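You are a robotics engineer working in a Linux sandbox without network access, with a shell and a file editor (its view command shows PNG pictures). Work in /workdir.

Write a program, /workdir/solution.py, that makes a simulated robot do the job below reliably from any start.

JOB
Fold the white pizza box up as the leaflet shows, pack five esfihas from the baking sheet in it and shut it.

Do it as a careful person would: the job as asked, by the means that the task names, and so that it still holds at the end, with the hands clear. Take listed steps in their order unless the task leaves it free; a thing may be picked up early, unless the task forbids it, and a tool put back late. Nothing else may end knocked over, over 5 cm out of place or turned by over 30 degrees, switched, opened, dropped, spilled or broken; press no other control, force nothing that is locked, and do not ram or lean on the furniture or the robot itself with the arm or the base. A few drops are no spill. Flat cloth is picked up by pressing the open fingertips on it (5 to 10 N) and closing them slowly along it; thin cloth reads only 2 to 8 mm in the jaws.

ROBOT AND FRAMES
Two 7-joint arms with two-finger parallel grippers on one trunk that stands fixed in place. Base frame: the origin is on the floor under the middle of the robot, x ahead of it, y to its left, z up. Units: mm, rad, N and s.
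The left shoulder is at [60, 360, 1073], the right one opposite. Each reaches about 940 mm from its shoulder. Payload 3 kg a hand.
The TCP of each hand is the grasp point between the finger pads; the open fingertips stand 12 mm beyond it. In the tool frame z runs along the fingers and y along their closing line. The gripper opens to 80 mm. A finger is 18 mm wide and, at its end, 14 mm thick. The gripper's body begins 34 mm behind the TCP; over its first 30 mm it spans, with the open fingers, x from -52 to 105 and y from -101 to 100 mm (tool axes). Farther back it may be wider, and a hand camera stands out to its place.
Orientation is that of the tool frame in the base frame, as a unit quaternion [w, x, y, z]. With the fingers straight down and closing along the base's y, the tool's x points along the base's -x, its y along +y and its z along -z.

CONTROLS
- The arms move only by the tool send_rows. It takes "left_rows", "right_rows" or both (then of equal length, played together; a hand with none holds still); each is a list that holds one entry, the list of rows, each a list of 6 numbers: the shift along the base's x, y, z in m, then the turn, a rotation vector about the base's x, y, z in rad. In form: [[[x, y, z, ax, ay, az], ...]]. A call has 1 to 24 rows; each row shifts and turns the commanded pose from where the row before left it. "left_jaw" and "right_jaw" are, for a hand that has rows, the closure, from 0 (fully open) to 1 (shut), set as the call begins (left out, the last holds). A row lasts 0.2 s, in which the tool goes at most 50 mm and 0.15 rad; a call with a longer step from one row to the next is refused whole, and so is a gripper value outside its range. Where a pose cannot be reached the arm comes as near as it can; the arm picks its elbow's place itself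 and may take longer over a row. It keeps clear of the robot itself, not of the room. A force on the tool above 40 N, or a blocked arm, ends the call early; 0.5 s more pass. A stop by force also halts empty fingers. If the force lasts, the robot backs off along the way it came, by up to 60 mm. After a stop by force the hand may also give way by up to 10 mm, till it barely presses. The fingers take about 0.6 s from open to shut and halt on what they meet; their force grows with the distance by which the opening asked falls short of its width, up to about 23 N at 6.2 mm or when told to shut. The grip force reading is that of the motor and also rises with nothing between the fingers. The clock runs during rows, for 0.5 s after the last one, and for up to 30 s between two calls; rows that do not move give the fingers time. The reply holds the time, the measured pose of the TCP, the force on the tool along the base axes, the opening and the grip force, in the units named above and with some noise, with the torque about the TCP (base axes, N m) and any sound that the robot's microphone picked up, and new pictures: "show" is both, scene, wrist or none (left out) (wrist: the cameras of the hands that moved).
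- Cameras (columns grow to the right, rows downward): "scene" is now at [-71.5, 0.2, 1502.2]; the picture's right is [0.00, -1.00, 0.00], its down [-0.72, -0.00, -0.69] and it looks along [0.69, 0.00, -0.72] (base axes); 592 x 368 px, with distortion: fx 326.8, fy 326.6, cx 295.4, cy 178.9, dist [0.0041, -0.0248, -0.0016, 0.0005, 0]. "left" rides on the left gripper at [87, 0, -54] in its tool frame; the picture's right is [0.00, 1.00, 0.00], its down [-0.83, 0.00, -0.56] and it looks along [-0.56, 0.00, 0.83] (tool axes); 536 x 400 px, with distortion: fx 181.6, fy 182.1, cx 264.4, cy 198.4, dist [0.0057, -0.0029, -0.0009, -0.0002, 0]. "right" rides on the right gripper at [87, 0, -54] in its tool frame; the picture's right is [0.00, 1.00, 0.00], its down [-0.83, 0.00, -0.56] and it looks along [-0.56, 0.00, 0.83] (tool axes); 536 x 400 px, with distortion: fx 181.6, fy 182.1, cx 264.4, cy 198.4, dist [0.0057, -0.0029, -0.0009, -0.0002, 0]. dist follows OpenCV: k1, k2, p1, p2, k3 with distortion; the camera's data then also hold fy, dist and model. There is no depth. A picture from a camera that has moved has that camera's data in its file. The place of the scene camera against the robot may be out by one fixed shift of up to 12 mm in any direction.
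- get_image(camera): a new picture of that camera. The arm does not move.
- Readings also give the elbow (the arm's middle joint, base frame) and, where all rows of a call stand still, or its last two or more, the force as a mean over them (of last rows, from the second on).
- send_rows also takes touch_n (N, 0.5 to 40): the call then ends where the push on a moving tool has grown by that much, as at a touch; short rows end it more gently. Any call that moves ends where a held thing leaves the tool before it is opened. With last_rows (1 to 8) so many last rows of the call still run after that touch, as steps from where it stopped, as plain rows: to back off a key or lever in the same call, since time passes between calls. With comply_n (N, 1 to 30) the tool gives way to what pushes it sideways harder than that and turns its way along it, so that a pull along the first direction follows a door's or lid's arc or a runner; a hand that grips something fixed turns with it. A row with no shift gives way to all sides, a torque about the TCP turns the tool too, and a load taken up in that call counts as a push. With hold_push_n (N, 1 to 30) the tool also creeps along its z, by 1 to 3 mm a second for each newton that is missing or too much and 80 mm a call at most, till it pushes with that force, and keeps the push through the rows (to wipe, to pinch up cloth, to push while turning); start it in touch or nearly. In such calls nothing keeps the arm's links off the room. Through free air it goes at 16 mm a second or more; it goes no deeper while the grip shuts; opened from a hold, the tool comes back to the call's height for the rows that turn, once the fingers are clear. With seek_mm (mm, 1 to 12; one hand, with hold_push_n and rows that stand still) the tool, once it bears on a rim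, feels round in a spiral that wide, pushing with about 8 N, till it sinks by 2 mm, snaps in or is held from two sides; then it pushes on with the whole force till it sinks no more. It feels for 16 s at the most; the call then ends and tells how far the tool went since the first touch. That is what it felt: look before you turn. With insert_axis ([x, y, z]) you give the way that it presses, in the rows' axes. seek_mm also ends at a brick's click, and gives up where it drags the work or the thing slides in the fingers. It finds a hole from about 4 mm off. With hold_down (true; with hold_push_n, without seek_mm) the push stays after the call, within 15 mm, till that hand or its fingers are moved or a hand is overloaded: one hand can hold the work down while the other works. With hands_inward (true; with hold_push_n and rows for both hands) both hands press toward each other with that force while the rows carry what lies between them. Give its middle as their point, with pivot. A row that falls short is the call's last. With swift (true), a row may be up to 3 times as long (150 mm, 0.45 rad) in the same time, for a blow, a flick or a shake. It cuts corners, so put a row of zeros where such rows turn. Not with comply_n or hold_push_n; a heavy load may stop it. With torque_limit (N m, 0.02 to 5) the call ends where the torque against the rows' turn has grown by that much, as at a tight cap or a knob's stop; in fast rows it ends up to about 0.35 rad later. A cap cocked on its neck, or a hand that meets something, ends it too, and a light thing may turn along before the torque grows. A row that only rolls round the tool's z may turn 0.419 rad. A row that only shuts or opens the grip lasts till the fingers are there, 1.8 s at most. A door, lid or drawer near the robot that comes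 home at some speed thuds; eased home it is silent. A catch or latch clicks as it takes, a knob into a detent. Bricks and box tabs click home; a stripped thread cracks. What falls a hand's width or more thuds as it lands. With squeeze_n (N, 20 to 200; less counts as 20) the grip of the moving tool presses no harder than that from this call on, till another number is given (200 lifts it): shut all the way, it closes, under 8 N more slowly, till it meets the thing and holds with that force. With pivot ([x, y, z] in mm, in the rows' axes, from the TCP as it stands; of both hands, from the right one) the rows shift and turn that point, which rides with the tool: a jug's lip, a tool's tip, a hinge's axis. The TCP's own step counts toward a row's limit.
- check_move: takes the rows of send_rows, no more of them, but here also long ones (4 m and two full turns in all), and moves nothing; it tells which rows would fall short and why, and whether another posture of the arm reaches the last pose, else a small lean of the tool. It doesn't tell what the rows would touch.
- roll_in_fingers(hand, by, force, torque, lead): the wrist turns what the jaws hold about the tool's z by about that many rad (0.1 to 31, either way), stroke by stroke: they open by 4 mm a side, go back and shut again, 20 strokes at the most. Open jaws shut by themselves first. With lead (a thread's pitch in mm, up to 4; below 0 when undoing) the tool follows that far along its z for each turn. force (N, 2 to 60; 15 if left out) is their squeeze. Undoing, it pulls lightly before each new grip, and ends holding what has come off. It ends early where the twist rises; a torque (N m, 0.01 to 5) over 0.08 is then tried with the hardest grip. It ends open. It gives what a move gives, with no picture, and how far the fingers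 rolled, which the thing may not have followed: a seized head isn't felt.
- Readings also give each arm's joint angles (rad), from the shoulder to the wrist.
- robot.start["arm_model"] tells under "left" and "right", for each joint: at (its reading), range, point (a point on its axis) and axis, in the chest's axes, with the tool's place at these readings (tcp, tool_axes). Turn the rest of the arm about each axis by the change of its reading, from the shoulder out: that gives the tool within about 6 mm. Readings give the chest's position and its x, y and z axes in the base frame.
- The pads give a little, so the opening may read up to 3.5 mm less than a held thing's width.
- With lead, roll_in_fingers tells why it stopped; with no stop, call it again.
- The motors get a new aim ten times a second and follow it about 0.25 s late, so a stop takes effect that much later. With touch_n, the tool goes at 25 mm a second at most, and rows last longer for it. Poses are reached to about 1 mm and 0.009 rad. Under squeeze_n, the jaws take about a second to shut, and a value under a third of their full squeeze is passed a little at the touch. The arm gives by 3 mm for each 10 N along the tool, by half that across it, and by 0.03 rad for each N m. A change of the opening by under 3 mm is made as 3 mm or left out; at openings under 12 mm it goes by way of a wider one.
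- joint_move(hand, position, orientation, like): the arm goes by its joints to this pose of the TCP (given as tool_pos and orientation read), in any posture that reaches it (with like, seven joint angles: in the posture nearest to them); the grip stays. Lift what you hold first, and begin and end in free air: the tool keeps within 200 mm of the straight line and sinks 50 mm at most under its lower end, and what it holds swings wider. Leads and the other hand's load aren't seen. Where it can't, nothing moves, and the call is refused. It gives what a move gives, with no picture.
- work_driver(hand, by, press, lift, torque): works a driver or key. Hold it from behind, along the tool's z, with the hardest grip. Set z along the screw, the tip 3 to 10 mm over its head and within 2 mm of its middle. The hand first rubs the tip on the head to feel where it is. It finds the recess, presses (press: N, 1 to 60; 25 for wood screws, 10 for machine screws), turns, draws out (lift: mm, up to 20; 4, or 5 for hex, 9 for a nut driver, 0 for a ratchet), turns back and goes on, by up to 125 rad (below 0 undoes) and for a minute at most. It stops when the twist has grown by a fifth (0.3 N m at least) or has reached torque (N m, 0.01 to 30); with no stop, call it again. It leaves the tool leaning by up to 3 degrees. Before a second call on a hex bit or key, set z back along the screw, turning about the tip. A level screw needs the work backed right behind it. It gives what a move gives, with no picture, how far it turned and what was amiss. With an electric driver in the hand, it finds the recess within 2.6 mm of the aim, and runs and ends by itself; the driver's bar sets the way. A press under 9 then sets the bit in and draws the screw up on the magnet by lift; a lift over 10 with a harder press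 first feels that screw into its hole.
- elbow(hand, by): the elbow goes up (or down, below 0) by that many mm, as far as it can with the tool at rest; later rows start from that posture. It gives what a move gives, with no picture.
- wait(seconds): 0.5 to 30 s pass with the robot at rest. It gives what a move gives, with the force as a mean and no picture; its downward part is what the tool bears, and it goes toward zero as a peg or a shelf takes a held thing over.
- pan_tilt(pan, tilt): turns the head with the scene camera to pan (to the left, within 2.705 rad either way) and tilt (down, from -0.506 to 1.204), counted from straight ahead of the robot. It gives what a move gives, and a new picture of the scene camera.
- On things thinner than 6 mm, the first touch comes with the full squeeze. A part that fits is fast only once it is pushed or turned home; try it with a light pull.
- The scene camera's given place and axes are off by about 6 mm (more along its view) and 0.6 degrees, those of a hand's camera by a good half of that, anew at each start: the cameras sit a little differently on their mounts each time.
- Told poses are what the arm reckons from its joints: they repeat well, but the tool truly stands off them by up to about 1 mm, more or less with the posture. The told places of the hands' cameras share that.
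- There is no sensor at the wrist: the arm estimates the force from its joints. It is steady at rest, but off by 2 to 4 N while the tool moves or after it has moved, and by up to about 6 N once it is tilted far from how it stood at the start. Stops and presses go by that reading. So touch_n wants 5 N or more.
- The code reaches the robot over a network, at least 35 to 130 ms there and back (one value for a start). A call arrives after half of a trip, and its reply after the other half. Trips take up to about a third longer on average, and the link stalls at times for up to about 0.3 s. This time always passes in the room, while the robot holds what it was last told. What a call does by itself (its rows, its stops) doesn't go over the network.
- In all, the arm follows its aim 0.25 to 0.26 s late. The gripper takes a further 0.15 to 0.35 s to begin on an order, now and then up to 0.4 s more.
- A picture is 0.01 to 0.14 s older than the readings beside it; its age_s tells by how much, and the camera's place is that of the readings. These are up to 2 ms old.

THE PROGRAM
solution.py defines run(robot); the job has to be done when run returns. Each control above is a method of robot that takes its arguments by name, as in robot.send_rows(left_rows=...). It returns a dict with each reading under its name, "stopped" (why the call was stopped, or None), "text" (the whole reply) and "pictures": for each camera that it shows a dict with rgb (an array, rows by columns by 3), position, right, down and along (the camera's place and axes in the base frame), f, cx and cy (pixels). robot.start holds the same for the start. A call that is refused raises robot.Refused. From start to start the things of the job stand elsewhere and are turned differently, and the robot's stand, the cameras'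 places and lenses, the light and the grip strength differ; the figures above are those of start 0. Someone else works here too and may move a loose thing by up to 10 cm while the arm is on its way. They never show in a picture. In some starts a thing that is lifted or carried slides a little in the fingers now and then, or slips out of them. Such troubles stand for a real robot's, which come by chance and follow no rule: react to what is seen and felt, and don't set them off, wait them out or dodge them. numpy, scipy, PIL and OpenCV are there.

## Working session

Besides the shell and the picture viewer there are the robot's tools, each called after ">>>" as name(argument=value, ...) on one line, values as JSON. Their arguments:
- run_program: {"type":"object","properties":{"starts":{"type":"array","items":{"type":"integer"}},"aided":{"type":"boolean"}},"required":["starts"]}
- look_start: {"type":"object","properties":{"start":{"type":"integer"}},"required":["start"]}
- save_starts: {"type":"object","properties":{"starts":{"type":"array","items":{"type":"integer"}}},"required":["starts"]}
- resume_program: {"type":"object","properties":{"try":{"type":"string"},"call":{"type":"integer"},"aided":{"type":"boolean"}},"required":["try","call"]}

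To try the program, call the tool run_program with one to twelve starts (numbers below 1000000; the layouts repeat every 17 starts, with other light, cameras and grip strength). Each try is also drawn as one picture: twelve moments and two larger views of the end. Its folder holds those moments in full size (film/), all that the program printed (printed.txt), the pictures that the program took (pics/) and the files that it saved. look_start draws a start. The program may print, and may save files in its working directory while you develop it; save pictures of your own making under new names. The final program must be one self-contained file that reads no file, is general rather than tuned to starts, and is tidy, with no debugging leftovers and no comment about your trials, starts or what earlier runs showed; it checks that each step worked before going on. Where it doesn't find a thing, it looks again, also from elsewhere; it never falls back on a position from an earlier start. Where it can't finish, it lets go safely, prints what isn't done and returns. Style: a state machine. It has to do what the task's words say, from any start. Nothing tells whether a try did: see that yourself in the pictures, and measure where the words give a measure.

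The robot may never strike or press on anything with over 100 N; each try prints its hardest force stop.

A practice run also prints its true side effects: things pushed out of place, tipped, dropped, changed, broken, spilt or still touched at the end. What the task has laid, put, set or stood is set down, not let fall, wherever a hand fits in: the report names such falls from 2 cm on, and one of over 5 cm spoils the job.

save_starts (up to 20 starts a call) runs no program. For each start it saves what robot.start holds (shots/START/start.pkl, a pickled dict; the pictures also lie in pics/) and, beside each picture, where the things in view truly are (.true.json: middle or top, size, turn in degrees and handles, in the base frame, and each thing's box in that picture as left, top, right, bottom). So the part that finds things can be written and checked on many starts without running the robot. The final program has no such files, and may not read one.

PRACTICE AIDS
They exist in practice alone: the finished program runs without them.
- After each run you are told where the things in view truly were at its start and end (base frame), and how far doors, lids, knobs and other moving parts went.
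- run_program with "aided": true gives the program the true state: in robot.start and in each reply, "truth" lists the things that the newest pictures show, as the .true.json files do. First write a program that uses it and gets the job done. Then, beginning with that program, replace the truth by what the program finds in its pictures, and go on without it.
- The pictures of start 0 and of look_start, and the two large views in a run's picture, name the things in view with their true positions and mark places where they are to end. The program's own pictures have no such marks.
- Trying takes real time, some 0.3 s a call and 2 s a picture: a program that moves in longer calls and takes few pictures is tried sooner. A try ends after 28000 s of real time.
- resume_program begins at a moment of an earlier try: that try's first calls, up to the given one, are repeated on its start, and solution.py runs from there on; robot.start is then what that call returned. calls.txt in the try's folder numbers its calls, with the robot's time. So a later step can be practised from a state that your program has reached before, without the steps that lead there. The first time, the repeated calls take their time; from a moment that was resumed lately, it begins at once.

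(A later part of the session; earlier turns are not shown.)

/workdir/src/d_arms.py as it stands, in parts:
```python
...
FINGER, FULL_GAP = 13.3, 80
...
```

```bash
                            pitch=0, roll=0)
        self.box.update(angles or {})

    def look(self, *creases, doubts=PLACE):
        """Finds the box anew, and measures those creases. Tells how far off it was expected."""
        views = self.arms.views(LEFT, RIGHT)
        doubts = {**{name: 6 for name in CREASES if self.box[name] > 3}, **doubts}
        box = search_box(self.box, views, 16, 5, doubts)
        if agreement(box, views) < 0.5:
            views += self.arms.views('scene')
            box = max(box, search_box(self.box, views, 130, 40, doubts),
                      key=lambda fit: merit(fit, views))
        for name in creases:
            box = scan_crease(box, views, name, np.arange(0, 125, 4))
        if creases:
            box = fit_box(box, views, {**dict.fromkeys(creases, 6), **doubts}, reach=2.5)
        before, self.box, self.views = self.frame, box, views
        if agreement(box, views) < 0.4:
            raise Setback('the box is not seen where it should be')
        return np.linalg.norm(self.frame.world(TRAY) - before.world(TRAY), axis=1).max()

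    def require(self, name, low, high=125):
        if not low <= self.box[name] <= high:
            raise Setback(f'the {name} stands at {self.box[name]:.0f} degrees')

    def hover(self, hand, point, heading, lean_x=0, lean_y=0, gap=FULL_GAP):
        """Takes a free hand to a place over the box from which its camera can look on."""
        self.arms.travel({hand: self.frame.tip(point, hand_down(heading, lean_x, lean_y))},
                         self.table + point[2], {hand: gap})

    def find_esfihas(self, views):
        x = self.edge.origin[0]
        return find_esfihas(views, self.box, self.table + SHEET_FLOOR,
                            np.arange(x, x + 480, 3.0), np.arange(-480, 480, 3.0))

    def map_table(self, views):
        """Finds the table's edge and the baking sheet. Tells whether the esfihas were seen."""
        self.edge = find_table_edge(views, self.box, self.table)
        esfihas = self.find_esfihas(views)
        if len(esfihas) >= 3:
            self.sheet = find_sheet(views, self.table, np.median(esfihas, axis=0))
        return len(esfihas) >= ESFIHAS

    def free_place(self, x, yaw, outline, lowest, start=None):
        """The place at that x, from y = lowest on, to which the box can go without meeting the sheet."""
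        needed = min(18, clearance(start.world(outline), self.sheet) - 1) if start else 18
        for y in np.arange(lowest, lowest + 200, 5):
            goal = Frame.level(x, y, self.table, yaw + self.edge.yaw)
            way = [start.towards(goal, share) for share in np.linspace(0.1, 1, 10)] if start else []
            if (clearance(goal.world(outline), self.sheet) >= 18
                    and all(clearance(frame.world(outline), self.sheet) >= needed for frame in way)):
                break
        return goal

    def from_edge(self, distance):
        return self.edge.world((distance, 220 - self.edge.origin[1], 0))[0]

    # ----- Holding

    def take_side(self, hand, y, height):
        """Grips a side wall that has been folded up, and draws it upright."""
        box, sign, upright = self.frame, SIGN[hand], hand_down(90 * SIGN[hand])
        self.arms.travel({hand: box.tip((112 * sign, y, 90), upright)}, self.table + 100, {hand: 52})
        self.arms.go(hand, box.tip((112 * sign, y, height + 6.5), upright))
        self.arms.go(hand, box.tip((HALF_X * sign, y, height), upright))
        self.close_on(hand, 1.5, 7)

    def close_on(self, hand, thinnest, thickest):
        self.arms.shut(hand)
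        self.check_grip(hand, thinnest, thickest)

    def check_grip(self, hand, thinnest=1.5, thickest=7):
        if not thinnest <= self.arms.gap(hand) <= thickest:
            raise Setback(f'the {hand} hand does not hold the card')

    def press(self, hand):
        """The hand presses the box on the table by the wall that it grips, and goes on doing so."""
        self.arms.shift(hand, -3 * Z, step=4)
        self.arms.stay(hand, 6, hold_push_n=20, hold_down=True)
        self.holder, self.pressing = hand, True

    def ease(self):
        """Ends the holding hand's press."""
        if self.pressing:
            self.arms.shift(self.holder, 12 * Z)
            self.arms.sync(self.holder)
            self.pressing = False

    def let_go(self, hand):
        if hand == self.holder:
            if self.pressing:
                self.arms.shift(hand, 8 * Z)
            self.holder, self.pressing = None, False
        self.arms.open(hand, 40)
        self.arms.withdraw(hand, 65)

    def hold_near(self):
        if self.holder != RIGHT:
            self.take_side(RIGHT, 0, 18)
            self.holder = RIGHT

    def hold_far(self):
        if self.holder != LEFT:
            other = self.holder
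            self.take_side(LEFT, 55, 5.5)
            self.press(LEFT)
            if other:
                self.let_go(other)
            self.expect(angles={'far side': 88})

    def hold_front(self):
        if self.holder != RIGHT:
            self.arms.travel({RIGHT: front_grip(self.frame, 75)}, self.table + 90, {RIGHT: 40})
            self.arms.go(RIGHT, front_grip(self.frame), step=20)
            self.close_on(RIGHT, 6, 12)
            other, self.holder = self.holder, RIGHT
            if other:
                self.holder = other
                self.let_go(other)
                self.holder = RIGHT

    def slide_to(self, goal):
        """Slides the tray there by its front wall, and holds it down."""
        self.hold_front()
        self.ease()
        way = [self.frame.towards(goal, share).shifted(2 * Z) for share in (0, 0.33, 0.66, 1)]
        self.arms.go(RIGHT, *[front_grip(frame) for frame in way], front_grip(goal), step=20)
        self.check_grip(RIGHT, 6, 12)
        self.press(RIGHT)
        self.expect(goal)

    # ----- States

    def survey(self):
        """Finds the blank, the table's edge and the esfihas."""
        for dx, dy in ((0, 0), (-60, 120), (60, -100)):
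            self.arms.travel({hand: Frame((550 + dx, y + dy, self.table + 320), hand_down(180, 12))
                              for hand, y in ((LEFT, 300), (RIGHT, -120))}, self.table + 250,
                             dict.fromkeys(SHOULDER, FULL_GAP))
            views = self.arms.views('scene', LEFT, RIGHT)
            box = search_box(self.box, views[:1], 270, 90, PLACE)
            box = fit_box(box, views, {**PLACE, **MOUNT_DOUBTS}, reach=8)
            if agreement(box, views) > 0.45:
                self.box = box
                if self.map_table(views):
                    return 'overhang'
            self.arms.mounts.clear()
        raise Setback('the blank and the esfihas were not all found')

    def overhang(self):
        """Drags the blank till its near side juts out over the table's edge."""
        box = self.frame
        goal = self.free_place(self.from_edge(90), 0, BLANK, 220, box)
        off = goal.local(box.origin)
        if (self.calibrated and abs(off[0]) < 7 and -12 < off[1] < 30
                and abs(wrapped(box.yaw - goal.yaw)) < 8):
            return 'near_side'
        spots = {RIGHT: (-45, -75, 0), LEFT: (-35, 230, 0)}
        if np.linalg.norm((box.world(spots[RIGHT]) - SHOULDER[RIGHT])[:2]) > 830:
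            spots, goal = {LEFT: (-35, 70, 0)}, Frame(box.towards(goal, 0.6).origin, box.axes)

        def fingertip(hand, frame, z):
            place = Frame(frame.world(spots[hand]), np.eye(3))
            return place.tip(z * Z, hand_down(180, lean_y=20 * SIGN[hand]), (0, FINGER * SIGN[hand], 12))

        self.arms.travel({hand: fingertip(hand, box, 110) for hand in spots}, self.table + 130,
                         dict.fromkeys(spots, 0))
        if self.look() > 25:
            return 'overhang'
        box, first = self.frame, next(iter(spots))
        self.arms.move({hand: [fingertip(hand, box, 22)] for hand in spots})
        self.arms.sync(*spots)
        unloaded = self.arms.force(first)[2]
        if self.arms.go(first, fingertip(first, box, -15), step=4, touch_n=6):
            raise Setback('the table was not felt')
        for _ in range(3):
            self.arms.shift(first, -Z * np.clip((12 + unloaded - self.arms.force(first)[2]) / 3, -2, 4))
            if self.arms.force(first)[2] - unloaded > 7:
                break
        depth = self.arms.aim[first].world((0, FINGER * SIGN[first], 12))[2] - self.table
        felt = self.arms.pose(first).world((0, FINGER * SIGN[first], 12))[2] - CARD - 0.4
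        self.arms.move({hand: [fingertip(hand, box, depth)] for hand in spots}, step=6)
        self.arms.move({hand: [fingertip(hand, box.towards(goal, share), depth)
                               for share in (0.25, 0.5, 0.75, 1)] for hand in spots}, step=8)
        self.arms.move({hand: [fingertip(hand, goal, z) for z in (20, 110)] for hand in spots})
        self.table = felt
        self.expect(Frame.level(*goal.origin[:2], felt, goal.yaw))
        return 'calibrate'

    def calibrate(self):
        """Looks at the flat blank from several sides, to learn how the cameras sit on their mounts."""
        views = []
        for swing in (0, 180, 90)[2 * self.calibrated:]:
            box = Frame(self.frame.origin, np.eye(3))
            x = 50 * cosd(swing)
            self.arms.travel({LEFT: box.tip((x, 190, 210), hand_down(180 - swing, 0, 10)),
                              RIGHT: box.tip((x, -110, 190), hand_down(180 + swing, 0, -10))},
                             self.table + 150, dict.fromkeys(SHOULDER, FULL_GAP))
            self.look()
            views += self.views[:2]
        if not self.calibrated:
            views += self.arms.views('scene')
            self.box = fit_box(self.box, views, {**PLACE, **MOUNT_DOUBTS}, reach=6)
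            self.views = views
            if agreement(self.box, views) < 0.55:
                raise Setback('the pictures of the blank do not agree')
            self.map_table(views)
            self.calibrated = True
        return 'overhang'

    def near_side(self):
        """Step 2, first half: grips the side that juts out and folds it up."""
        arms = self.arms
        arms.go(RIGHT, side_grip(self.frame, RIGHT, 60, 112), side_grip(self.frame, RIGHT, 35, 67), gap=72)
        arms.sync(RIGHT)
        if self.look() > 8:
            arms.go(RIGHT, side_grip(self.frame, RIGHT, 70, 170))
            return 'overhang'
        arms.go(RIGHT, side_grip(self.frame, RIGHT, 35, 12), step=25)
        self.close_on(RIGHT, 1.5, 7)
        self.holder = RIGHT
        back = self.frame.sub((40, 0, 0))
        arms.go(RIGHT, *[side_grip(back.shifted(3 * Z), RIGHT, angle, 17)
                         for angle in (50, 80, 100, 118, 90, 58)], step=20, twist=7)
        self.check_grip(RIGHT)
        self.expect(back, {'near side': 58})
        return 'far_side'

    def far_side(self):
        """Step 2, second half: lifts the blank by its near side so that the far one can be gripped."""
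        arms = self.arms
        self.hold_near()
        work = self.free_place(self.from_edge(130), 45, BLANK, 220)
        lifted, air = self.frame.shifted(80 * Z), work.shifted(80 * Z)
        arms.travel({LEFT: side_grip(air.sub((50, 0, 0)), LEFT, 75, 130)}, self.table + 220, {LEFT: FULL_GAP})
        arms.go(RIGHT, side_grip(self.frame.shifted(3 * Z), RIGHT, 58, 17),
                side_grip(self.frame.shifted(25 * Z), RIGHT, 44, 17),
                *[side_grip(lifted.towards(air, share), RIGHT, angle, 17)
                  for share, angle in ((0, 38), (0.25, 34), (0.5, 30), (0.75, 30), (1, 30))], step=25)
        self.check_grip(RIGHT)
        self.expect(air, {'near side': 30})
        self.look(doubts={**PLACE, 'z': 10, 'pitch': 4, 'roll': 5, 'back wall': 3})
        held = BOX.frames(self.box)['base']
        arms.go(LEFT, side_grip(held.sub((50, 0, 0)), LEFT, 42, 12))
        arms.go(LEFT, side_grip(held, LEFT, 42, 12), step=25)
        self.close_on(LEFT, 1.5, 7)
        stages = ((60, 50), (30, 65), (3, 80), (3, 100), (3, 120), (3, 90), (1, 62))
        below = self.frame
        arms.move({LEFT: [side_grip(below.shifted(z * Z), LEFT, angle, 15) for z, angle in stages],
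                   RIGHT: [side_grip(work.shifted(z * Z), RIGHT, 30 + (80 - z) / 3, 17) for z, _ in stages]},
                  step=20, twist=7)
        self.let_go(LEFT)
        self.expect(below, {'near side': 56, 'far side': 60, 'back wall': 0})
        self.hover(LEFT, (40, 0, 170), 0)
        self.look('far side')
        self.require('far side', 35)
        return 'far_ears'

    def fold_ear(self, hand, end):
        """Sweeps the back (end = 1) or front (-1) ear of the hand's side in with shut fingers."""
        sign, angle = SIGN[hand], self.box[SIDE[hand] + ' side']
        crease = self.frame.sub((sign * HALF_X, end * 98.3, AXIS), turn(Y, sign * (90 - min(angle - 4, 70))))

        def finger(swept, off=0, up=0):
            along, normal = vec(-sign * sind(swept), end * cosd(swept), 0), vec(sign * cosd(swept), end * sind(swept), 0)
            width = AXIS + off + 9 * abs(normal[0]) + FINGER * abs(normal[1])
            return crease.tip(33 * along + width * normal + (18 + up) * Z, hand_down(90 - 90 * sign))

        self.arms.travel({hand: finger(0, 12, 55)}, self.table + 80, {hand: 0})
        self.arms.go(hand, finger(0, 12, 9))
        self.arms.go(hand, *[finger(swept, 0, 5 * (swept < 40)) for swept in np.linspace(15, 169, 7)], step=15)
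        self.arms.go(hand, finger(144), finger(144, 0, 55), step=25)
        self.expect(angles={f'{SIDE[hand]} {"back" if end > 0 else "front"} ear': 85})

    def far_ears(self):
        """Step 3, first half."""
        self.hold_near()
        for end in (1, -1):
            self.fold_ear(LEFT, end)
        self.hover(LEFT, (40, 0, 170), 45)
        self.look('far side', 'far front ear', 'far back ear')
        self.require('far front ear', 65)
        self.require('far back ear', 65)
        return 'near_ears'

    def near_ears(self):
        """Step 3, second half. The near side is first bent further, so that it stands up by itself."""
        arms = self.arms
        self.hold_far()
        self.hover(RIGHT, (-70, -40, 150), 180, lean_x=-10)
        self.look('near side')
        box = self.frame

        def finger(angle):
            return side_finger(box, RIGHT, -33 * cosd(angle) - AXIS * sind(angle), 33 * sind(angle) - AXIS * cosd(angle))

        arms.go(RIGHT, side_finger(box, RIGHT, -40, 75), side_finger(box, RIGHT, -40, 22), gap=0)
        arms.sync(RIGHT)
        unloaded = arms.force(RIGHT)[2]
        arms.go(RIGHT, side_finger(box, RIGHT, -26, 22), side_finger(box, RIGHT, -12, 28),
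                *[finger(angle) for angle in (90, 105, 120, 135, 142)], step=10)
        for _ in range(4):
            push = arms.force(RIGHT)[2] - unloaded
            if push > 13:
                break
            arms.shift(RIGHT, -Z * min(3.5, (17 - push) / 2.8))
        arms.go(RIGHT, finger(115), finger(95), side_finger(box, RIGHT, -18, 36),
                side_finger(box, RIGHT, -18, 80), step=20)
        self.expect(angles={'near side': 74})
        for end in (1, -1):
            self.fold_ear(RIGHT, end)
        arms.go(RIGHT, *[side_finger(box, RIGHT, inward, up) for inward, up in
                         ((-32, 80), (-32, 26), (-1, 28), (-25, 28), (-25, 80))], step=20)
        self.hover(RIGHT, (-60, -50, 150), 180, lean_x=-10)
        self.look('near side', 'near front ear', 'near back ear')
        self.require('near side', 60)
        self.require('near front ear', 65)
        self.require('near back ear', 65)
        return 'front_wall'

    def front_wall(self):
        """Step 4: lifts the box to get a finger under the front wall's end, and raises that."""
        arms = self.arms
        self.hold_far()
        box = self.frame

        def finger(y, z, lean):
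            return box.tip((-10, y, z), hand_down(180, -10, -lean), (0, -FULL_GAP / 2, 12))

        def under(angle, inset, lean):
            radius = 86.4 - inset
            return finger(-HALF_Y - radius * cosd(angle) - 4 * sind(angle),
                          radius * sind(angle) + AXIS - 4 * cosd(angle), lean)

        arms.travel({RIGHT: finger(-215, 70, 35)}, self.table + 90, {RIGHT: FULL_GAP})
        home = arms.pose(LEFT)
        self.ease()
        arms.go(LEFT, home.shifted(42 * Z - 5 * box.axes[:, 0]), step=15)
        self.check_grip(LEFT)
        arms.go(RIGHT, finger(-215, 12, 35), finger(-181, 11, 35), step=25)
        arms.go(LEFT, home.shifted(Z), step=15)
        self.press(LEFT)
        arms.go(RIGHT, *[under(angle, 9, 35) for angle in (20, 30, 40)], step=10)
        arms.go(RIGHT, under(55, 12, 30), under(70, 14, 20), under(80, 14, 15), step=15)
        arms.go(RIGHT, under(55, 12, 20), finger(-185, 45, 10), finger(-195, 100, 0), step=25)
        self.expect(angles={'front wall': 38})
        self.hover(RIGHT, (-60, -110, 150), 150, lean_x=-10)
        self.look('front wall')
        self.require('front wall', 22)
        return 'roll_over'

    def roll_over(self):
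        """Step 5: one finger rolls the wall's top over while the other keeps the near side upright."""
        arms, gap = self.arms, 45
        self.hold_far()
        box = self.frame

        def sweeping(y, z, tilt, side_x):
            return box.tip((side_x + gap * cosd(tilt) * cosd(20), y, z), hand_down(70) @ turn(X, -tilt), (9, gap / 2, 12))

        def swivelling(heading, tilt, y, z):
            return box.tip((-58, y, z), hand_down(heading) @ turn(X, -tilt), (0, gap / 2, 12))

        arms.travel({RIGHT: sweeping(-200, 100, 20, -113)}, self.table + 110, {RIGHT: gap})
        arms.go(RIGHT, *[sweeping(y, z, tilt, -113) for y, z, tilt in
                         ((-200, 40, 20), (-172, 42, 20), (-155, 54, 25), (-135, 61, 32), (-107, 63, 35))], step=15)
        arms.go(RIGHT, sweeping(-103, 62, 35, -96), step=8)
        for y, z, tilt in ((-91, 62, 35), (-83, 59.5, 33), (-75, 55, 29), (-68, 48.5, 22), (-64, 40.5, 15)):
            arms.go(RIGHT, sweeping(y, z, tilt, -96), step=6)
            if np.linalg.norm(arms.force(RIGHT)) > 30:
                raise Setback('the wall top does not roll over')
        arms.go(RIGHT, *[swivelling(*stage) for stage in
                         ((70, 4, -72.5, 40), (70, -7, -72.5, 41.5), (105, -7, -72, 41.5),
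                          (145, -7, -69, 41.5), (180, -7, -66, 41), (180, 0, -65, 40))], step=8, twist=7)
        return 'lock_tabs'

    def lock_tabs(self):
        """Step 6: pinches the inner wall to the front wall and rocks it till the tabs drop in."""
        arms, box = self.arms, self.frame
        arms.clicks = 0

        def astride(gap, z, tilt):
            return box.tip((-56, -103.5 + gap / 2, z), hand_down(180) @ turn(X, -tilt))

        def height():
            return arms.fingertips(RIGHT)[2] - self.table

        for gap, z, tilt in ((39, 34, 0), (36, 22, -2), (33, 11, -4), (29, 8, -6), (29, 12, -6)):
            arms.go(RIGHT, astride(gap, z, tilt), gap=gap, step=4)
        arms.go(RIGHT, astride(23, 13, -6), gap=0, step=1)
        for _ in range(6):
            arms.go(RIGHT, astride(max(9.4, arms.gap(RIGHT) - 5), height() + 1.5, 6), step=2, twist=3.5)
            gap, z = arms.gap(RIGHT), height()
            arms.go(RIGHT, astride(gap + 2, z, -10), step=2, twist=4.5)
            if gap < 11.5:
                break
        arms.go(RIGHT, astride(13, z - 5, -12), astride(9.4, z - 8, 0), astride(9.4, z - 1, 0), step=2, twist=4.5)
        self.let_go(RIGHT)
        self.expect(angles={'front wall': 89, 'wall top': 82, 'inner wall': 98, 'near side': 88,
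                            'near front ear': 90, 'far front ear': 90})
        self.hover(RIGHT, (-60, -60, 140), 180, lean_x=-10)
        self.look('front wall')
        self.require('front wall', 80, 100)
        return 'back_wall'

    def home_place(self, yaw=0, beyond=0):
        return self.free_place(max(560, self.from_edge(125)) + beyond, yaw, TRAY, 200)

    def raise_back_wall(self, length):
        """Tips the tray to get a finger under the lid's end, then pushes the back wall past upright."""
        arms, box = self.arms, self.frame
        back, up = vec(0, cosd(42), sind(42)), vec(0, -sind(42), cosd(42))

        def lid_end(tilt, angle):
            return box.local(pitched(box, tilt).world(behind(length, angle)))

        arms.travel({LEFT: backhand(box, lid_end(25, -4) + 40 * back - 25 * up)}, self.table + 200, {LEFT: FULL_GAP})
        self.ease()
        arms.go(RIGHT, front_grip(pitched(box, 25)), twist=4.5)
        arms.go(LEFT, backhand(box, lid_end(25, -4) - 25 * back - 25 * up), step=25)
        stages = ((19, 6), (13, 16), (6, 27), (0, 37))
        arms.move({RIGHT: [front_grip(pitched(box, tilt)) for tilt, _ in stages],
                   LEFT: [backhand(box, lid_end(*stage) - 25 * back) for stage in stages]}, step=20, twist=4.5)
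        self.press(RIGHT)
        reach = length - 26
        arms.go(LEFT, *[backhand(box, behind(*stage)) for stage in
                        ((reach, 50), (reach, 65), (reach, 80), (reach, 93), (170, 93), (115, 94))], step=30)
        arms.go(LEFT, backhand(box, behind(112, 102)), backhand(box, behind(110, 109)), step=10)
        arms.go(LEFT, *[backhand(box, behind(*stage)) for stage in
                        ((115, 98), (reach, 95), (reach, 80), (reach, 65), (reach, 48), (300, 42))], step=35)
        self.expect(angles={'back wall': 31, 'lid': 9})
        self.watch_lid()
        self.look('back wall', 'lid')
        self.require('back wall', 18, 60)

    def watch_lid(self):
        self.hover(LEFT, (30, 190, 290), 150, lean_y=10)

    def back_wall(self):
        """Step 7."""
        self.hold_front()
        self.watch_lid()
        self.slide_to(self.home_place())
        self.look()
        self.raise_back_wall(263)
        return 'wings'

    def wings(self):
        """Step 8: grips each wing from the side and twists it in."""
        arms = self.arms
        for side, sign, place in (('far', 1, self.home_place(30)), ('near', -1, self.home_place(-15, 40))):
            if self.box[side + ' wing'] > 40:
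                continue
            self.slide_to(place)
            self.watch_lid()
            self.look('back wall', 'lid')
            lid = BOX.frames(self.box)['lid']
            arms.travel({LEFT: wing_grip(lid, sign, 80, 130)}, self.table + 250, {LEFT: 76})
            arms.go(LEFT, wing_grip(lid, sign, 35, 60))
            arms.go(LEFT, wing_grip(lid, sign, 35), step=25)
            self.close_on(LEFT, 1.5, 7)
            arms.go(LEFT, *[wing_grip(lid, sign, angle) for angle in (60, 85, 105, 119, 95, 66)])
            arms.open(LEFT, 40)
            arms.go(LEFT, wing_grip(lid, sign, 66, 70), wing_grip(lid, sign, 85, 130))
            self.expect(angles={side + ' wing': 59})
            self.watch_lid()
        self.slide_to(self.home_place())
        self.watch_lid()
        self.look('back wall', 'lid', 'far wing', 'near wing')
        self.require('far wing', 40)
        self.require('near wing', 40)
        return 'flap'

    def flap(self):
        """Step 8: twists the flap in. It has to stay springy, for that keeps the lid shut."""
        arms, box = self.arms, self.frame
        rise = self.box['back wall'] + 0.82 * self.box['lid']
        arms.travel({LEFT: flap_grip(box, rise, rise, 70)}, self.table + 260, {LEFT: FULL_GAP})
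        arms.go(LEFT, flap_grip(box, rise, rise), step=25)
        self.close_on(LEFT, 1.5, 7)
        arms.go(LEFT, *[flap_grip(box, *stage) for stage in
                        ((rise, rise + 30), (45, 110), (40, 135), (35, 155), (48, 112))], step=30)
        self.let_go(LEFT)
        self.expect(angles={'flap': 59})
        self.watch_lid()
        self.look('back wall', 'lid', 'flap')
        self.require('flap', 42, 80)
        return 'iron_wings'

    def iron_wings(self):
        """Step 8: presses the lid on the table with one finger and lays each wing flat with the other."""
        arms = self.arms
        for side, sign in (('far', 1), ('near', -1)):
            if self.box[side + ' wing'] > 80:
                continue
            box, rise = self.frame, self.box['back wall'] + self.box['lid']

            def finger(gap, lean, z, share=0, x=-62):
                crease = box.sub(behind(WALL + 100, rise * share) + vec(sign * LID_HALF, 0, AXIS),
                                 turn(X, 0.4 * rise * share) @ turn(Z, 90 - 90 * sign))
                return crease.tip((x, 0, z), hand_down(180 + 90 * sign, -lean), (0, -sign * (gap / 2 + FINGER), 12))

            arms.travel({LEFT: finger(80, 10, 70, 1, -50)}, self.table + 130 + 3 * rise, {LEFT: FULL_GAP})
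            arms.go(LEFT, *[finger(80, 10, 8, share, -50) for share in (1, 0.7, 0.35)], finger(80, 10, 3, 0, -50), step=25)
            arms.go(LEFT, finger(70, 10, 3), gap=70, step=8)
            unloaded = arms.force(LEFT)[2]
            arms.go(LEFT, finger(70, 10, -5), step=4)
            z = -5 - np.clip((19 + unloaded - arms.force(LEFT)[2]) / 2.7, -3, 5)
            for gap, lean in ((58, 13), (46, 18), (34, 24), (24, 24), (16, 20)):
                arms.go(LEFT, finger(gap, lean, z), gap=gap, step=20)
            arms.go(LEFT, finger(16, 6, z + 2), twist=6)
            arms.go(LEFT, finger(16, 6, 10), finger(16, 6, 80), step=20)
            self.expect(angles={side + ' wing': 92, 'back wall': 0, 'lid': 0})
            self.hover(LEFT, (20, 220, 190), 180)
            self.look('back wall', side + ' wing')
            self.require(side + ' wing', 78)
        self.raise_back_wall(233)
        return 'pack'

    def pack(self):
        """Sets the esfihas in the box one by one."""
        return 'shut_lid'

    def shut_lid(self):
        """Step 9: the left hand brings the lid over, the right one stops the tray and tucks the flap in."""
        arms, box = self.arms, self.frame
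        if self.holder:
            self.let_go(self.holder)
        arms.travel({RIGHT: shoehorn(box, -130, 40, 20)}, self.table + 85, {RIGHT: 72})
        arms.go(RIGHT, shoehorn(box, -104, 26, 20), step=15)
        arms.travel({LEFT: backhand(box, behind(290, 36))}, self.table + 260, {LEFT: FULL_GAP})
        arms.go(LEFT, backhand(box, behind(270, 27)))
        arms.go(LEFT, *[backhand(box, behind(*stage)) for stage in
                        ((207, 27), (207, 50), (207, 65), (207, 80), (207, 93), (170, 93), (115, 94),
                         (112, 102), (110, 108))], step=30)
        arms.go(LEFT, astride_lid(box, 50), astride_lid(box, 41), step=10)
        arms.go(RIGHT, shoehorn(box, -140, 47, 15))
        arms.go(LEFT, astride_lid(box, 23.5), twist=4)
        arms.go(RIGHT, shoehorn(box, -86, 47, 15), step=8)
        for lean, y in ((19, -86), (14, -89)):
            arms.move({LEFT: [astride_lid(box, lean)], RIGHT: [shoehorn(box, y, 47, 15)]}, twist=2.3)
        arms.go(RIGHT, shoehorn(box, -125, 49, 15), step=10)
        arms.go(LEFT, astride_lid(box, 8), twist=2.3)
        arms.shift(LEFT, box.axes @ vec(0, 10, 10), step=5)
        arms.shift(LEFT, box.axes @ vec(0, 60, 130))
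        self.expect(angles={'back wall': 90, 'lid': 91, 'flap': 89})
        self.hover(RIGHT, (-40, -170, 120), 250, lean_y=-15)
        self.look('lid')
        return 'done'


def run(robot):
    Job(robot).run()
E
cat > src/z_dev.py <<'E'

# ======== development harness ========
import pickle,time,traceback
np.set_printoptions(precision=1,suppress=True,linewidth=200)
TN={'left side':'near side','right side':'far side','left front ear':'near front ear','right front ear':'far front ear','left back ear':'near back ear','right back ear':'far back ear','left lid wing':'near wing','right lid wing':'far wing','lid flap':'flap'}
SH={'near side':'NS','far side':'FS','near front ear':'NFE','far front ear':'FFE','near back ear':'NBE','far back ear':'FBE','front wall':'FW','wall top':'WT','inner wall':'IW','back wall':'BW','lid':'LID','near wing':'NW','far wing':'FWg','flap':'FL'}
class Spy:
    def __init__(s,robot):
        s.robot=robot; s.Refused=robot.Refused; s.n=0; s.T={}; s.fresh=set(); s.last={}; s.f=open('log.txt','w'); s.E=[]; s.job=None
        s.start=dict(robot.start); s.truth(s.start)
        if RESUME: s.start.update(s.wait(seconds=0.5))
    def log(s,*a): print(*a,file=s.f); s.f.flush()
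    def truth(s,r):
        if not r.get('truth'): return
        s.E=[t for t in r['truth'] if t['name']=='esfiha'] or s.E
        for t in r['truth']:
            k=t['name'].replace('white pizza box','').strip() or 'box'; k=TN.get(k,k); s.T[k]=t; s.fresh.add(k)
    def changes(s):
        o=[]
        for k,t in s.T.items():
            if 'now' in t and abs(t['now']-s.last.get(k,0))>1.5: o.append('%s=%.0f'%(SH.get(k,k),t['now'])); s.last[k]=t['now']
        for k in ('box','baking sheet'):
            if k in s.T:
                t=s.T[k]; v=vec(*t['centre'],t['yaw'],t['tilt'])
                if np.abs(v-s.last.get(k,0)).max()>1.5: o.append(k+' %d %d %d y%d t%d'%tuple(v)); s.last[k]=v
        return ' '.join(o)
    def __getattr__(s,name):
        def call(**k):
            r=getattr(s.robot,name)(**k); s.n+=name!='get_image' or 1; s.truth(r)
            if name=='send_rows':
                import sys
                fr=sys._getframe(); st=[]
                while fr:
                    if fr.f_locals.get('self') is s.job and fr.f_code.co_name not in('run','wrap'): st.append('%s:%d'%(fr.f_code.co_name,fr.f_lineno))
                    fr=fr.f_back
                b=s.job.frame; o=[]
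                for h in (LEFT,RIGHT):
                    if h+'_rows' in k:
                        q=r[h+'_orientation']; p=Frame(r[h+'_tool_pos'],Rotation.from_quat([*q[1:],q[0]]).as_matrix())
                        o.append('%s%s F%s g%.1f'%(h[0].upper(),np.rint(b.local(p.world((0,0,12)))).astype(int),np.rint(vec(*r[h+'_ft_force'])@b.axes).astype(int),r[h+'_finger_gap']))
                s.log(' ',s.n,st[0] if st else '',*o,'|',s.changes(),*[l for l in r['text'].split('\n') if l.startswith('heard')],r['stopped'] or '',r['text'].split('time_s')[0].strip()[:200] if 'short' in r['text'] else '')
            return r
        return call
    def dump(s,tag,views,prior,extra=None):
        pickle.dump(dict(tag=tag,views=[(v.name,{**v.picture,'rgb':cv2.imencode('.png',v.rgb)[1]},v.blockers) for v in views],mounts=dict(views[0].mounts),prior=prior,box=dict(s.job.box),T=dict(s.T),fresh=set(s.fresh),E=s.E,extra=extra),open('look_%03d.pkl'%s.n,'wb'))
def run(robot):
    spy=Spy(robot); job=spy.job=Job(spy); first='survey'
    if RESUME:
        d=pickle.loads(RESUME); first=d.pop('state'); job.arms.mounts.update(d.pop('mounts')); job.arms.aim={h:Frame(*f) for h,f in d.pop('aim').items()}
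        job.__dict__.update({k:Frame(*v[1:]) if isinstance(v,tuple) and v[:1]==('F',) else v for k,v in d.items()})
    look=job.look
    def wrap(*a,**k):
        prior=dict(job.box); spy.fresh=set(); t0=time.process_time()
        try: return look(*a,**k)
        finally:
            t=spy.T.get('box'); b=job.box; o=''
            if t: o='err %s'%vec(b['x']-t['centre'][0],b['y']-t['centre'][1],b['z']+1.3-t['centre'][2],wrapped(b['yaw']-t['yaw']))+('' if 'box' in spy.fresh else '(stale)')
            spy.log('LOOK',spy.n,o,'agr %.2f n%d %.0fs'%(agreement(b,job.views),len(job.views),time.process_time()-t0),*['%s %.0f/%.0f%s'%(SH[n],b[n],spy.T[n]['now'],'' if n in spy.fresh else '?') for n in CREASES if n in spy.T and (n in a or abs(b[n]-spy.T[n]['now'])>6)],spy.changes())
            spy.dump(a,job.views,prior,k)
    job.look=wrap
    def stated(name,fn):
        def wrap():
            spy.log('STATE',name,'at call',spy.n,'t=%.0f'%job.arms.readings['time_s'],'table %.1f'%job.table,'edge',None if job.edge is None else (round(job.edge.origin[0],1),round(job.edge.yaw,1)))
            d={k:('F',v.origin,v.axes) if isinstance(v,Frame) else v for k,v in job.__dict__.items() if k not in('arms','views') and not callable(v)}
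            pickle.dump({**d,'state':name,'mounts':dict(job.arms.mounts),'aim':{h:(f.origin,f.axes) for h,f in job.arms.aim.items()}},open('state_%03d.pkl'%spy.n,'wb'))
            if name==STOP: raise KeyboardInterrupt
            try:
                nxt=fn()
                if name=='calibrate': spy.dump('cal',job.views,dict(job.box)); spy.log('MOUNTS',*[vec(*[job.arms.mounts[c,i] for i in range(6)]) for c in('scene',LEFT,RIGHT)])
                return nxt
            except Setback as e:
                spy.log('SETBACK',name,e); print('SETBACK',name,spy.n,str(e)[:100]); raise
        return wrap
    for name in STATES: setattr(job,name,stated(name,getattr(job,name)))
    try: job.run(first)
    except (Setback,KeyboardInterrupt): pass
    except Exception: print(traceback.format_exc()[-700:])
    spy.log('END',spy.n,spy.changes())
STATES='survey overhang calibrate near_side far_side far_ears near_ears front_wall roll_over lock_tabs back_wall wings flap iron_wings pack shut_lid'.split()
E
cat > build.sh <<'E'
#!/bin/bash
# ./build.sh final | ./build.sh dev [STOP|-] [state.pkl]
cd /workdir; cat src/[a-e]_*.py > solution.py
if [ "$1" = dev ]; then cat src/z_dev.py >> solution.py
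python3 - "$2" "$3" >> solution.py <<'P'
import sys
print('STOP=%r'%sys.argv[1]); print('RESUME=%r'%(open(sys.argv[2],'rb').read() if sys.argv[2] else None))
P
fi; python3 -c "import ast;ast.parse(open('/workdir/solution.py').read())" && wc -l solution.py
E
chmod +x build.sh; ./build.sh dev -; python3 - <<'E'
exec(open('/workdir/src/a_geom.py').read())
for h,s in (('R',-1),('L',1)):
    R=hand_down(180,lean_y=20*s); print(h,R@vec(0,13.3*s,12),R@vec(0,-13.3*s,12))
R=hand_down(180,-10,-35); print('front finger',R@vec(0,40,12),R@vec(0,-40,12))
for s in(1,-1):
    R=hand_down(180+90*s,-10); print('iron',s,R@vec(0,-s*50,12),R@vec(0,0,12))
E
```

```text
/dev/vda        252G  1.8G   80G   3% /
1454 solution.py
R [  0.          -8.39367014 -15.82517936] [ 0.         16.60215358 -6.72744354]
L [  0.           8.39367014 -15.82517936] [  0.         -16.60215358  -6.72744354]
front finger [ 2.08377813 39.54443203 13.26257004] [  2.08377813 -25.98773151 -32.62354486]
iron 1 [ 5.13241658e+01 -5.55111512e-15 -3.13528415e+00] [  2.08377813   0.         -11.81769304]
iron -1 [ 5.13241658e+01  5.55111512e-15 -3.13528415e+00] [  2.08377813   0.         -11.81769304]
```

```bash
cd /workdir; sed -i 's/(0, -sign \* (gap \/ 2 + FINGER), 12))/(0, sign * (gap \/ 2 + FINGER), 12))/' src/e_job.py; grep -c "sign \* (gap / 2 + FINGER)" src/e_job.py; ./build.sh dev -
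```

```text
1
1454 solution.py
```

>>> run_program(starts=[13,0], aided=true)

```text
start 13: the program ran to its end; ended at 169 s after 71 calls; force stops 1, the hardest at 40 N; side effects: esfiha box left side is still touched; picture: runs/066_start13/film.png
truly, at the start (base frame, mm): white pizza box middle [590.0, 247.0, 741.0], turned -6.0 degrees; esfiha middle [684.0, -195.0, 753.0], turned 75.0 degrees; white pizza box inside top [590.0, 249.0, 743.0], turned -6.0 degrees; esfiha middle [604.0, -242.0, 753.0], turned 5.0 degrees; esfiha middle [589.0, -78.0, 753.0], turned -75.0 degrees; esfiha middle [596.0, -160.0, 753.0], turned 145.0 degrees; esfiha middle [676.0, -110.0, 753.0], turned -145.0 degrees; white pizza box back wall middle [603.0, 369.0, 741.0], turned to -0.0 degrees (shut 90.0, open 0.0); white pizza box left side middle [473.0, 260.0, 741.0], turned to 0.0 degrees (shut 90.0, open 0.0); baking sheet middle [638.0, -156.0, 745.0], turned 5.0 degrees; white pizza box right side middle [706.0, 234.0, 741.0], turned to 0.0 degrees (shut 90.0, open 0.0); white pizza box left back ear middle [487.0, 381.0, 741.0], turned to 0.0 degrees (shut 90.0, open 0.0); white pizza box front wall middle [576.0, 126.0, 741.0], turned to -0.0 degrees (shut 90.0, open 0.0); white pizza box right back ear middle [719.0, 355.0, 741.0], turned to 0.0 degrees (shut 90.0, open 0.0); white pizza box wall top middle [573.0, 102.0, 741.0], turned to 0.0 degrees (shut 90.0, open 0.0); white pizza box left front ear middle [460.0, 137.0, 741.0], turned to 0.0 degrees (shut 90.0, open 0.0)
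truly, at the end (base frame, mm): white pizza box middle [517.0, 220.0, 742.0], turned 42.0 degrees; esfiha middle [684.0, -195.0, 753.0], turned 75.0 degrees; white pizza box inside top [516.0, 221.0, 743.0], turned 42.0 degrees; esfiha middle [604.0, -242.0, 753.0], turned 5.0 degrees; esfiha middle [589.0, -78.0, 753.0], turned -75.0 degrees; esfiha middle [596.0, -160.0, 753.0], turned 145.0 degrees; esfiha middle [676.0, -110.0, 753.0], turned -145.0 degrees; white pizza box left side middle [437.0, 147.0, 759.0], turned to 56.2 degrees (shut 90.0, open 0.0); white pizza box right back ear middle [516.0, 382.0, 758.0], turned to 0.0 degrees (shut 90.0, open 0.0); white pizza box right lid wing middle [436.0, 472.0, 742.0], turned to 0.6 degrees (shut 90.0, open 0.0); white pizza box left back ear middle [356.0, 238.0, 758.0], turned to 0.0 degrees (shut 90.0, open 0.0); white pizza box left front ear middle [520.0, 55.0, 758.0], turned to 0.0 degrees (shut 90.0, open 0.0); white pizza box right side middle [598.0, 292.0, 759.0], turned to 55.9 degrees (shut 90.0, open 0.0); white pizza box back wall middle [435.0, 311.0, 742.0], turned to 0.0 degrees (shut 90.0, open 0.0); white pizza box front wall middle [599.0, 129.0, 742.0], turned to 0.5 degrees (shut 90.0, open 0.0); white pizza box lid middle [357.0, 398.0, 742.0], turned to -0.0 degrees (shut 90.0, open 0.0)
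truly, parts that move: white pizza box back wall turns from 90 (shut) to 0 (open) degrees: -0 at the start, -3.1 to 0.1 on the way, 0 at the end; white pizza box left side turns from 90 (shut) to 0 (open) degrees: 0 at the start, 0 to 57.6 on the way, 56.2 at the end; white pizza box right side turns from 90 (shut) to 0 (open) degrees: 0 at the start, 0 to 61.6 on the way, 55.9 at the end; white pizza box left back ear turns from 90 (shut) to 0 (open) degrees: 0 at the start, 0 to 0 on the way, 0 at the end; white pizza box front wall turns from 90 (shut) to 0 (open) degrees: -0 at the start, -0 to 0.5 on the way, 0.5 at the end; white pizza box right back ear turns from 90 (shut) to 0 (open) degrees: 0 at the start, 0 to 0 on the way, 0 at the end; white pizza box wall top turns from 90 (shut) to 0 (open) degrees: 0 at the start, 0 to 0 on the way, -0 at the end; white pizza box left front ear turns from 90 (shut) to 0 (open) degrees: 0 at the start, 0 to 0 on the way, 0 at the end
SETBACK far_ears 71 a move was stopped: stopped in row 1 (left hand): the force on the tool passed its limit at 40 N (th

start 0: the program ran to its end; ended at 188 s after 74 calls; force stops 0; side effects: esfiha box left side is still touched; picture: runs/066_start0/film.png
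truly, at the start (base frame, mm): white pizza box middle [637.0, 195.0, 741.0], turned -17.0 degrees; esfiha middle [691.0, -175.0, 753.0], turned -85.0 degrees; white pizza box inside top [638.0, 197.0, 743.0], turned -17.0 degrees; esfiha middle [749.0, -117.0, 753.0], turned 135.0 degrees; esfiha middle [662.0, -85.0, 753.0], turned -155.0 degrees; esfiha middle [601.0, -145.0, 753.0], turned -15.0 degrees; esfiha middle [632.0, -233.0, 753.0], turned 55.0 degrees; white pizza box left side middle [525.0, 230.0, 741.0], turned to 0.0 degrees (shut 90.0, open 0.0); white pizza box back wall middle [674.0, 312.0, 741.0], turned to -0.0 degrees (shut 90.0, open 0.0); white pizza box left back ear middle [562.0, 346.0, 741.0], turned to 0.0 degrees (shut 90.0, open 0.0); baking sheet middle [661.0, -145.0, 745.0], turned 135.0 degrees; white pizza box right side middle [749.0, 160.0, 741.0], turned to 0.0 degrees (shut 90.0, open 0.0); white pizza box front wall middle [601.0, 78.0, 741.0], turned to -0.0 degrees (shut 90.0, open 0.0); white pizza box right back ear middle [785.0, 276.0, 741.0], turned to 0.0 degrees (shut 90.0, open 0.0); white pizza box left front ear middle [489.0, 112.0, 741.0], turned to 0.0 degrees (shut 90.0, open 0.0); white pizza box lid middle [709.0, 423.0, 741.0], turned to 0.0 degrees (shut 90.0, open 0.0)
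truly, at the end (base frame, mm): white pizza box middle [556.0, 217.0, 742.0], turned 38.0 degrees; esfiha middle [691.0, -175.0, 753.0], turned -85.0 degrees; white pizza box inside top [555.0, 218.0, 744.0], turned 38.0 degrees; esfiha middle [749.0, -117.0, 753.0], turned 135.0 degrees; esfiha middle [662.0, -85.0, 753.0], turned -155.0 degrees; esfiha middle [601.0, -145.0, 753.0], turned -15.0 degrees; esfiha middle [632.0, -233.0, 753.0], turned 55.0 degrees; white pizza box left side middle [471.0, 151.0, 760.0], turned to 56.6 degrees (shut 90.0, open 0.0); white pizza box right front ear middle [719.0, 186.0, 760.0], turned to 0.2 degrees (shut 90.0, open 0.0); white pizza box left back ear middle [397.0, 247.0, 758.0], turned to 0.0 degrees (shut 90.0, open 0.0); white pizza box left front ear middle [547.0, 53.0, 761.0], turned to 0.0 degrees (shut 90.0, open 0.0); white pizza box right side middle [643.0, 284.0, 758.0], turned to 50.7 degrees (shut 90.0, open 0.0); white pizza box back wall middle [481.0, 313.0, 742.0], turned to 0.6 degrees (shut 90.0, open 0.0); white pizza box front wall middle [631.0, 120.0, 744.0], turned to 0.5 degrees (shut 90.0, open 0.0); white pizza box wall top middle [646.0, 101.0, 744.0], turned to -0.0 degrees (shut 90.0, open 0.0); white pizza box inner wall middle [660.0, 83.0, 745.0], turned to -0.0 degrees (shut 90.0, open 0.0)
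truly, parts that move: white pizza box left side turns from 90 (shut) to 0 (open) degrees: 0 at the start, 0 to 57.6 on the way, 56.6 at the end; white pizza box back wall turns from 90 (shut) to 0 (open) degrees: -0 at the start, -3.1 to 0.6 on the way, 0.6 at the end; white pizza box left back ear turns from 90 (shut) to 0 (open) degrees: 0 at the start, 0 to 0 on the way, 0 at the end; white pizza box right side turns from 90 (shut) to 0 (open) degrees: 0 at the start, 0 to 60.9 on the way, 50.7 at the end; white pizza box front wall turns from 90 (shut) to 0 (open) degrees: -0 at the start, -0 to 0.5 on the way, 0.5 at the end; white pizza box right back ear turns from 90 (shut) to 0 (open) degrees: 0 at the start, 0 to 168.9 on the way, 86.7 at the end; white pizza box left front ear turns from 90 (shut) to 0 (open) degrees: 0 at the start, 0 to 0 on the way, 0 at the end; white pizza box lid turns from 90 (shut) to 0 (open) degrees: 0 at the start, -0.3 to 0 on the way, -0.3 at the end
SETBACK far_ears 74 the left hand fell short of its aim
```

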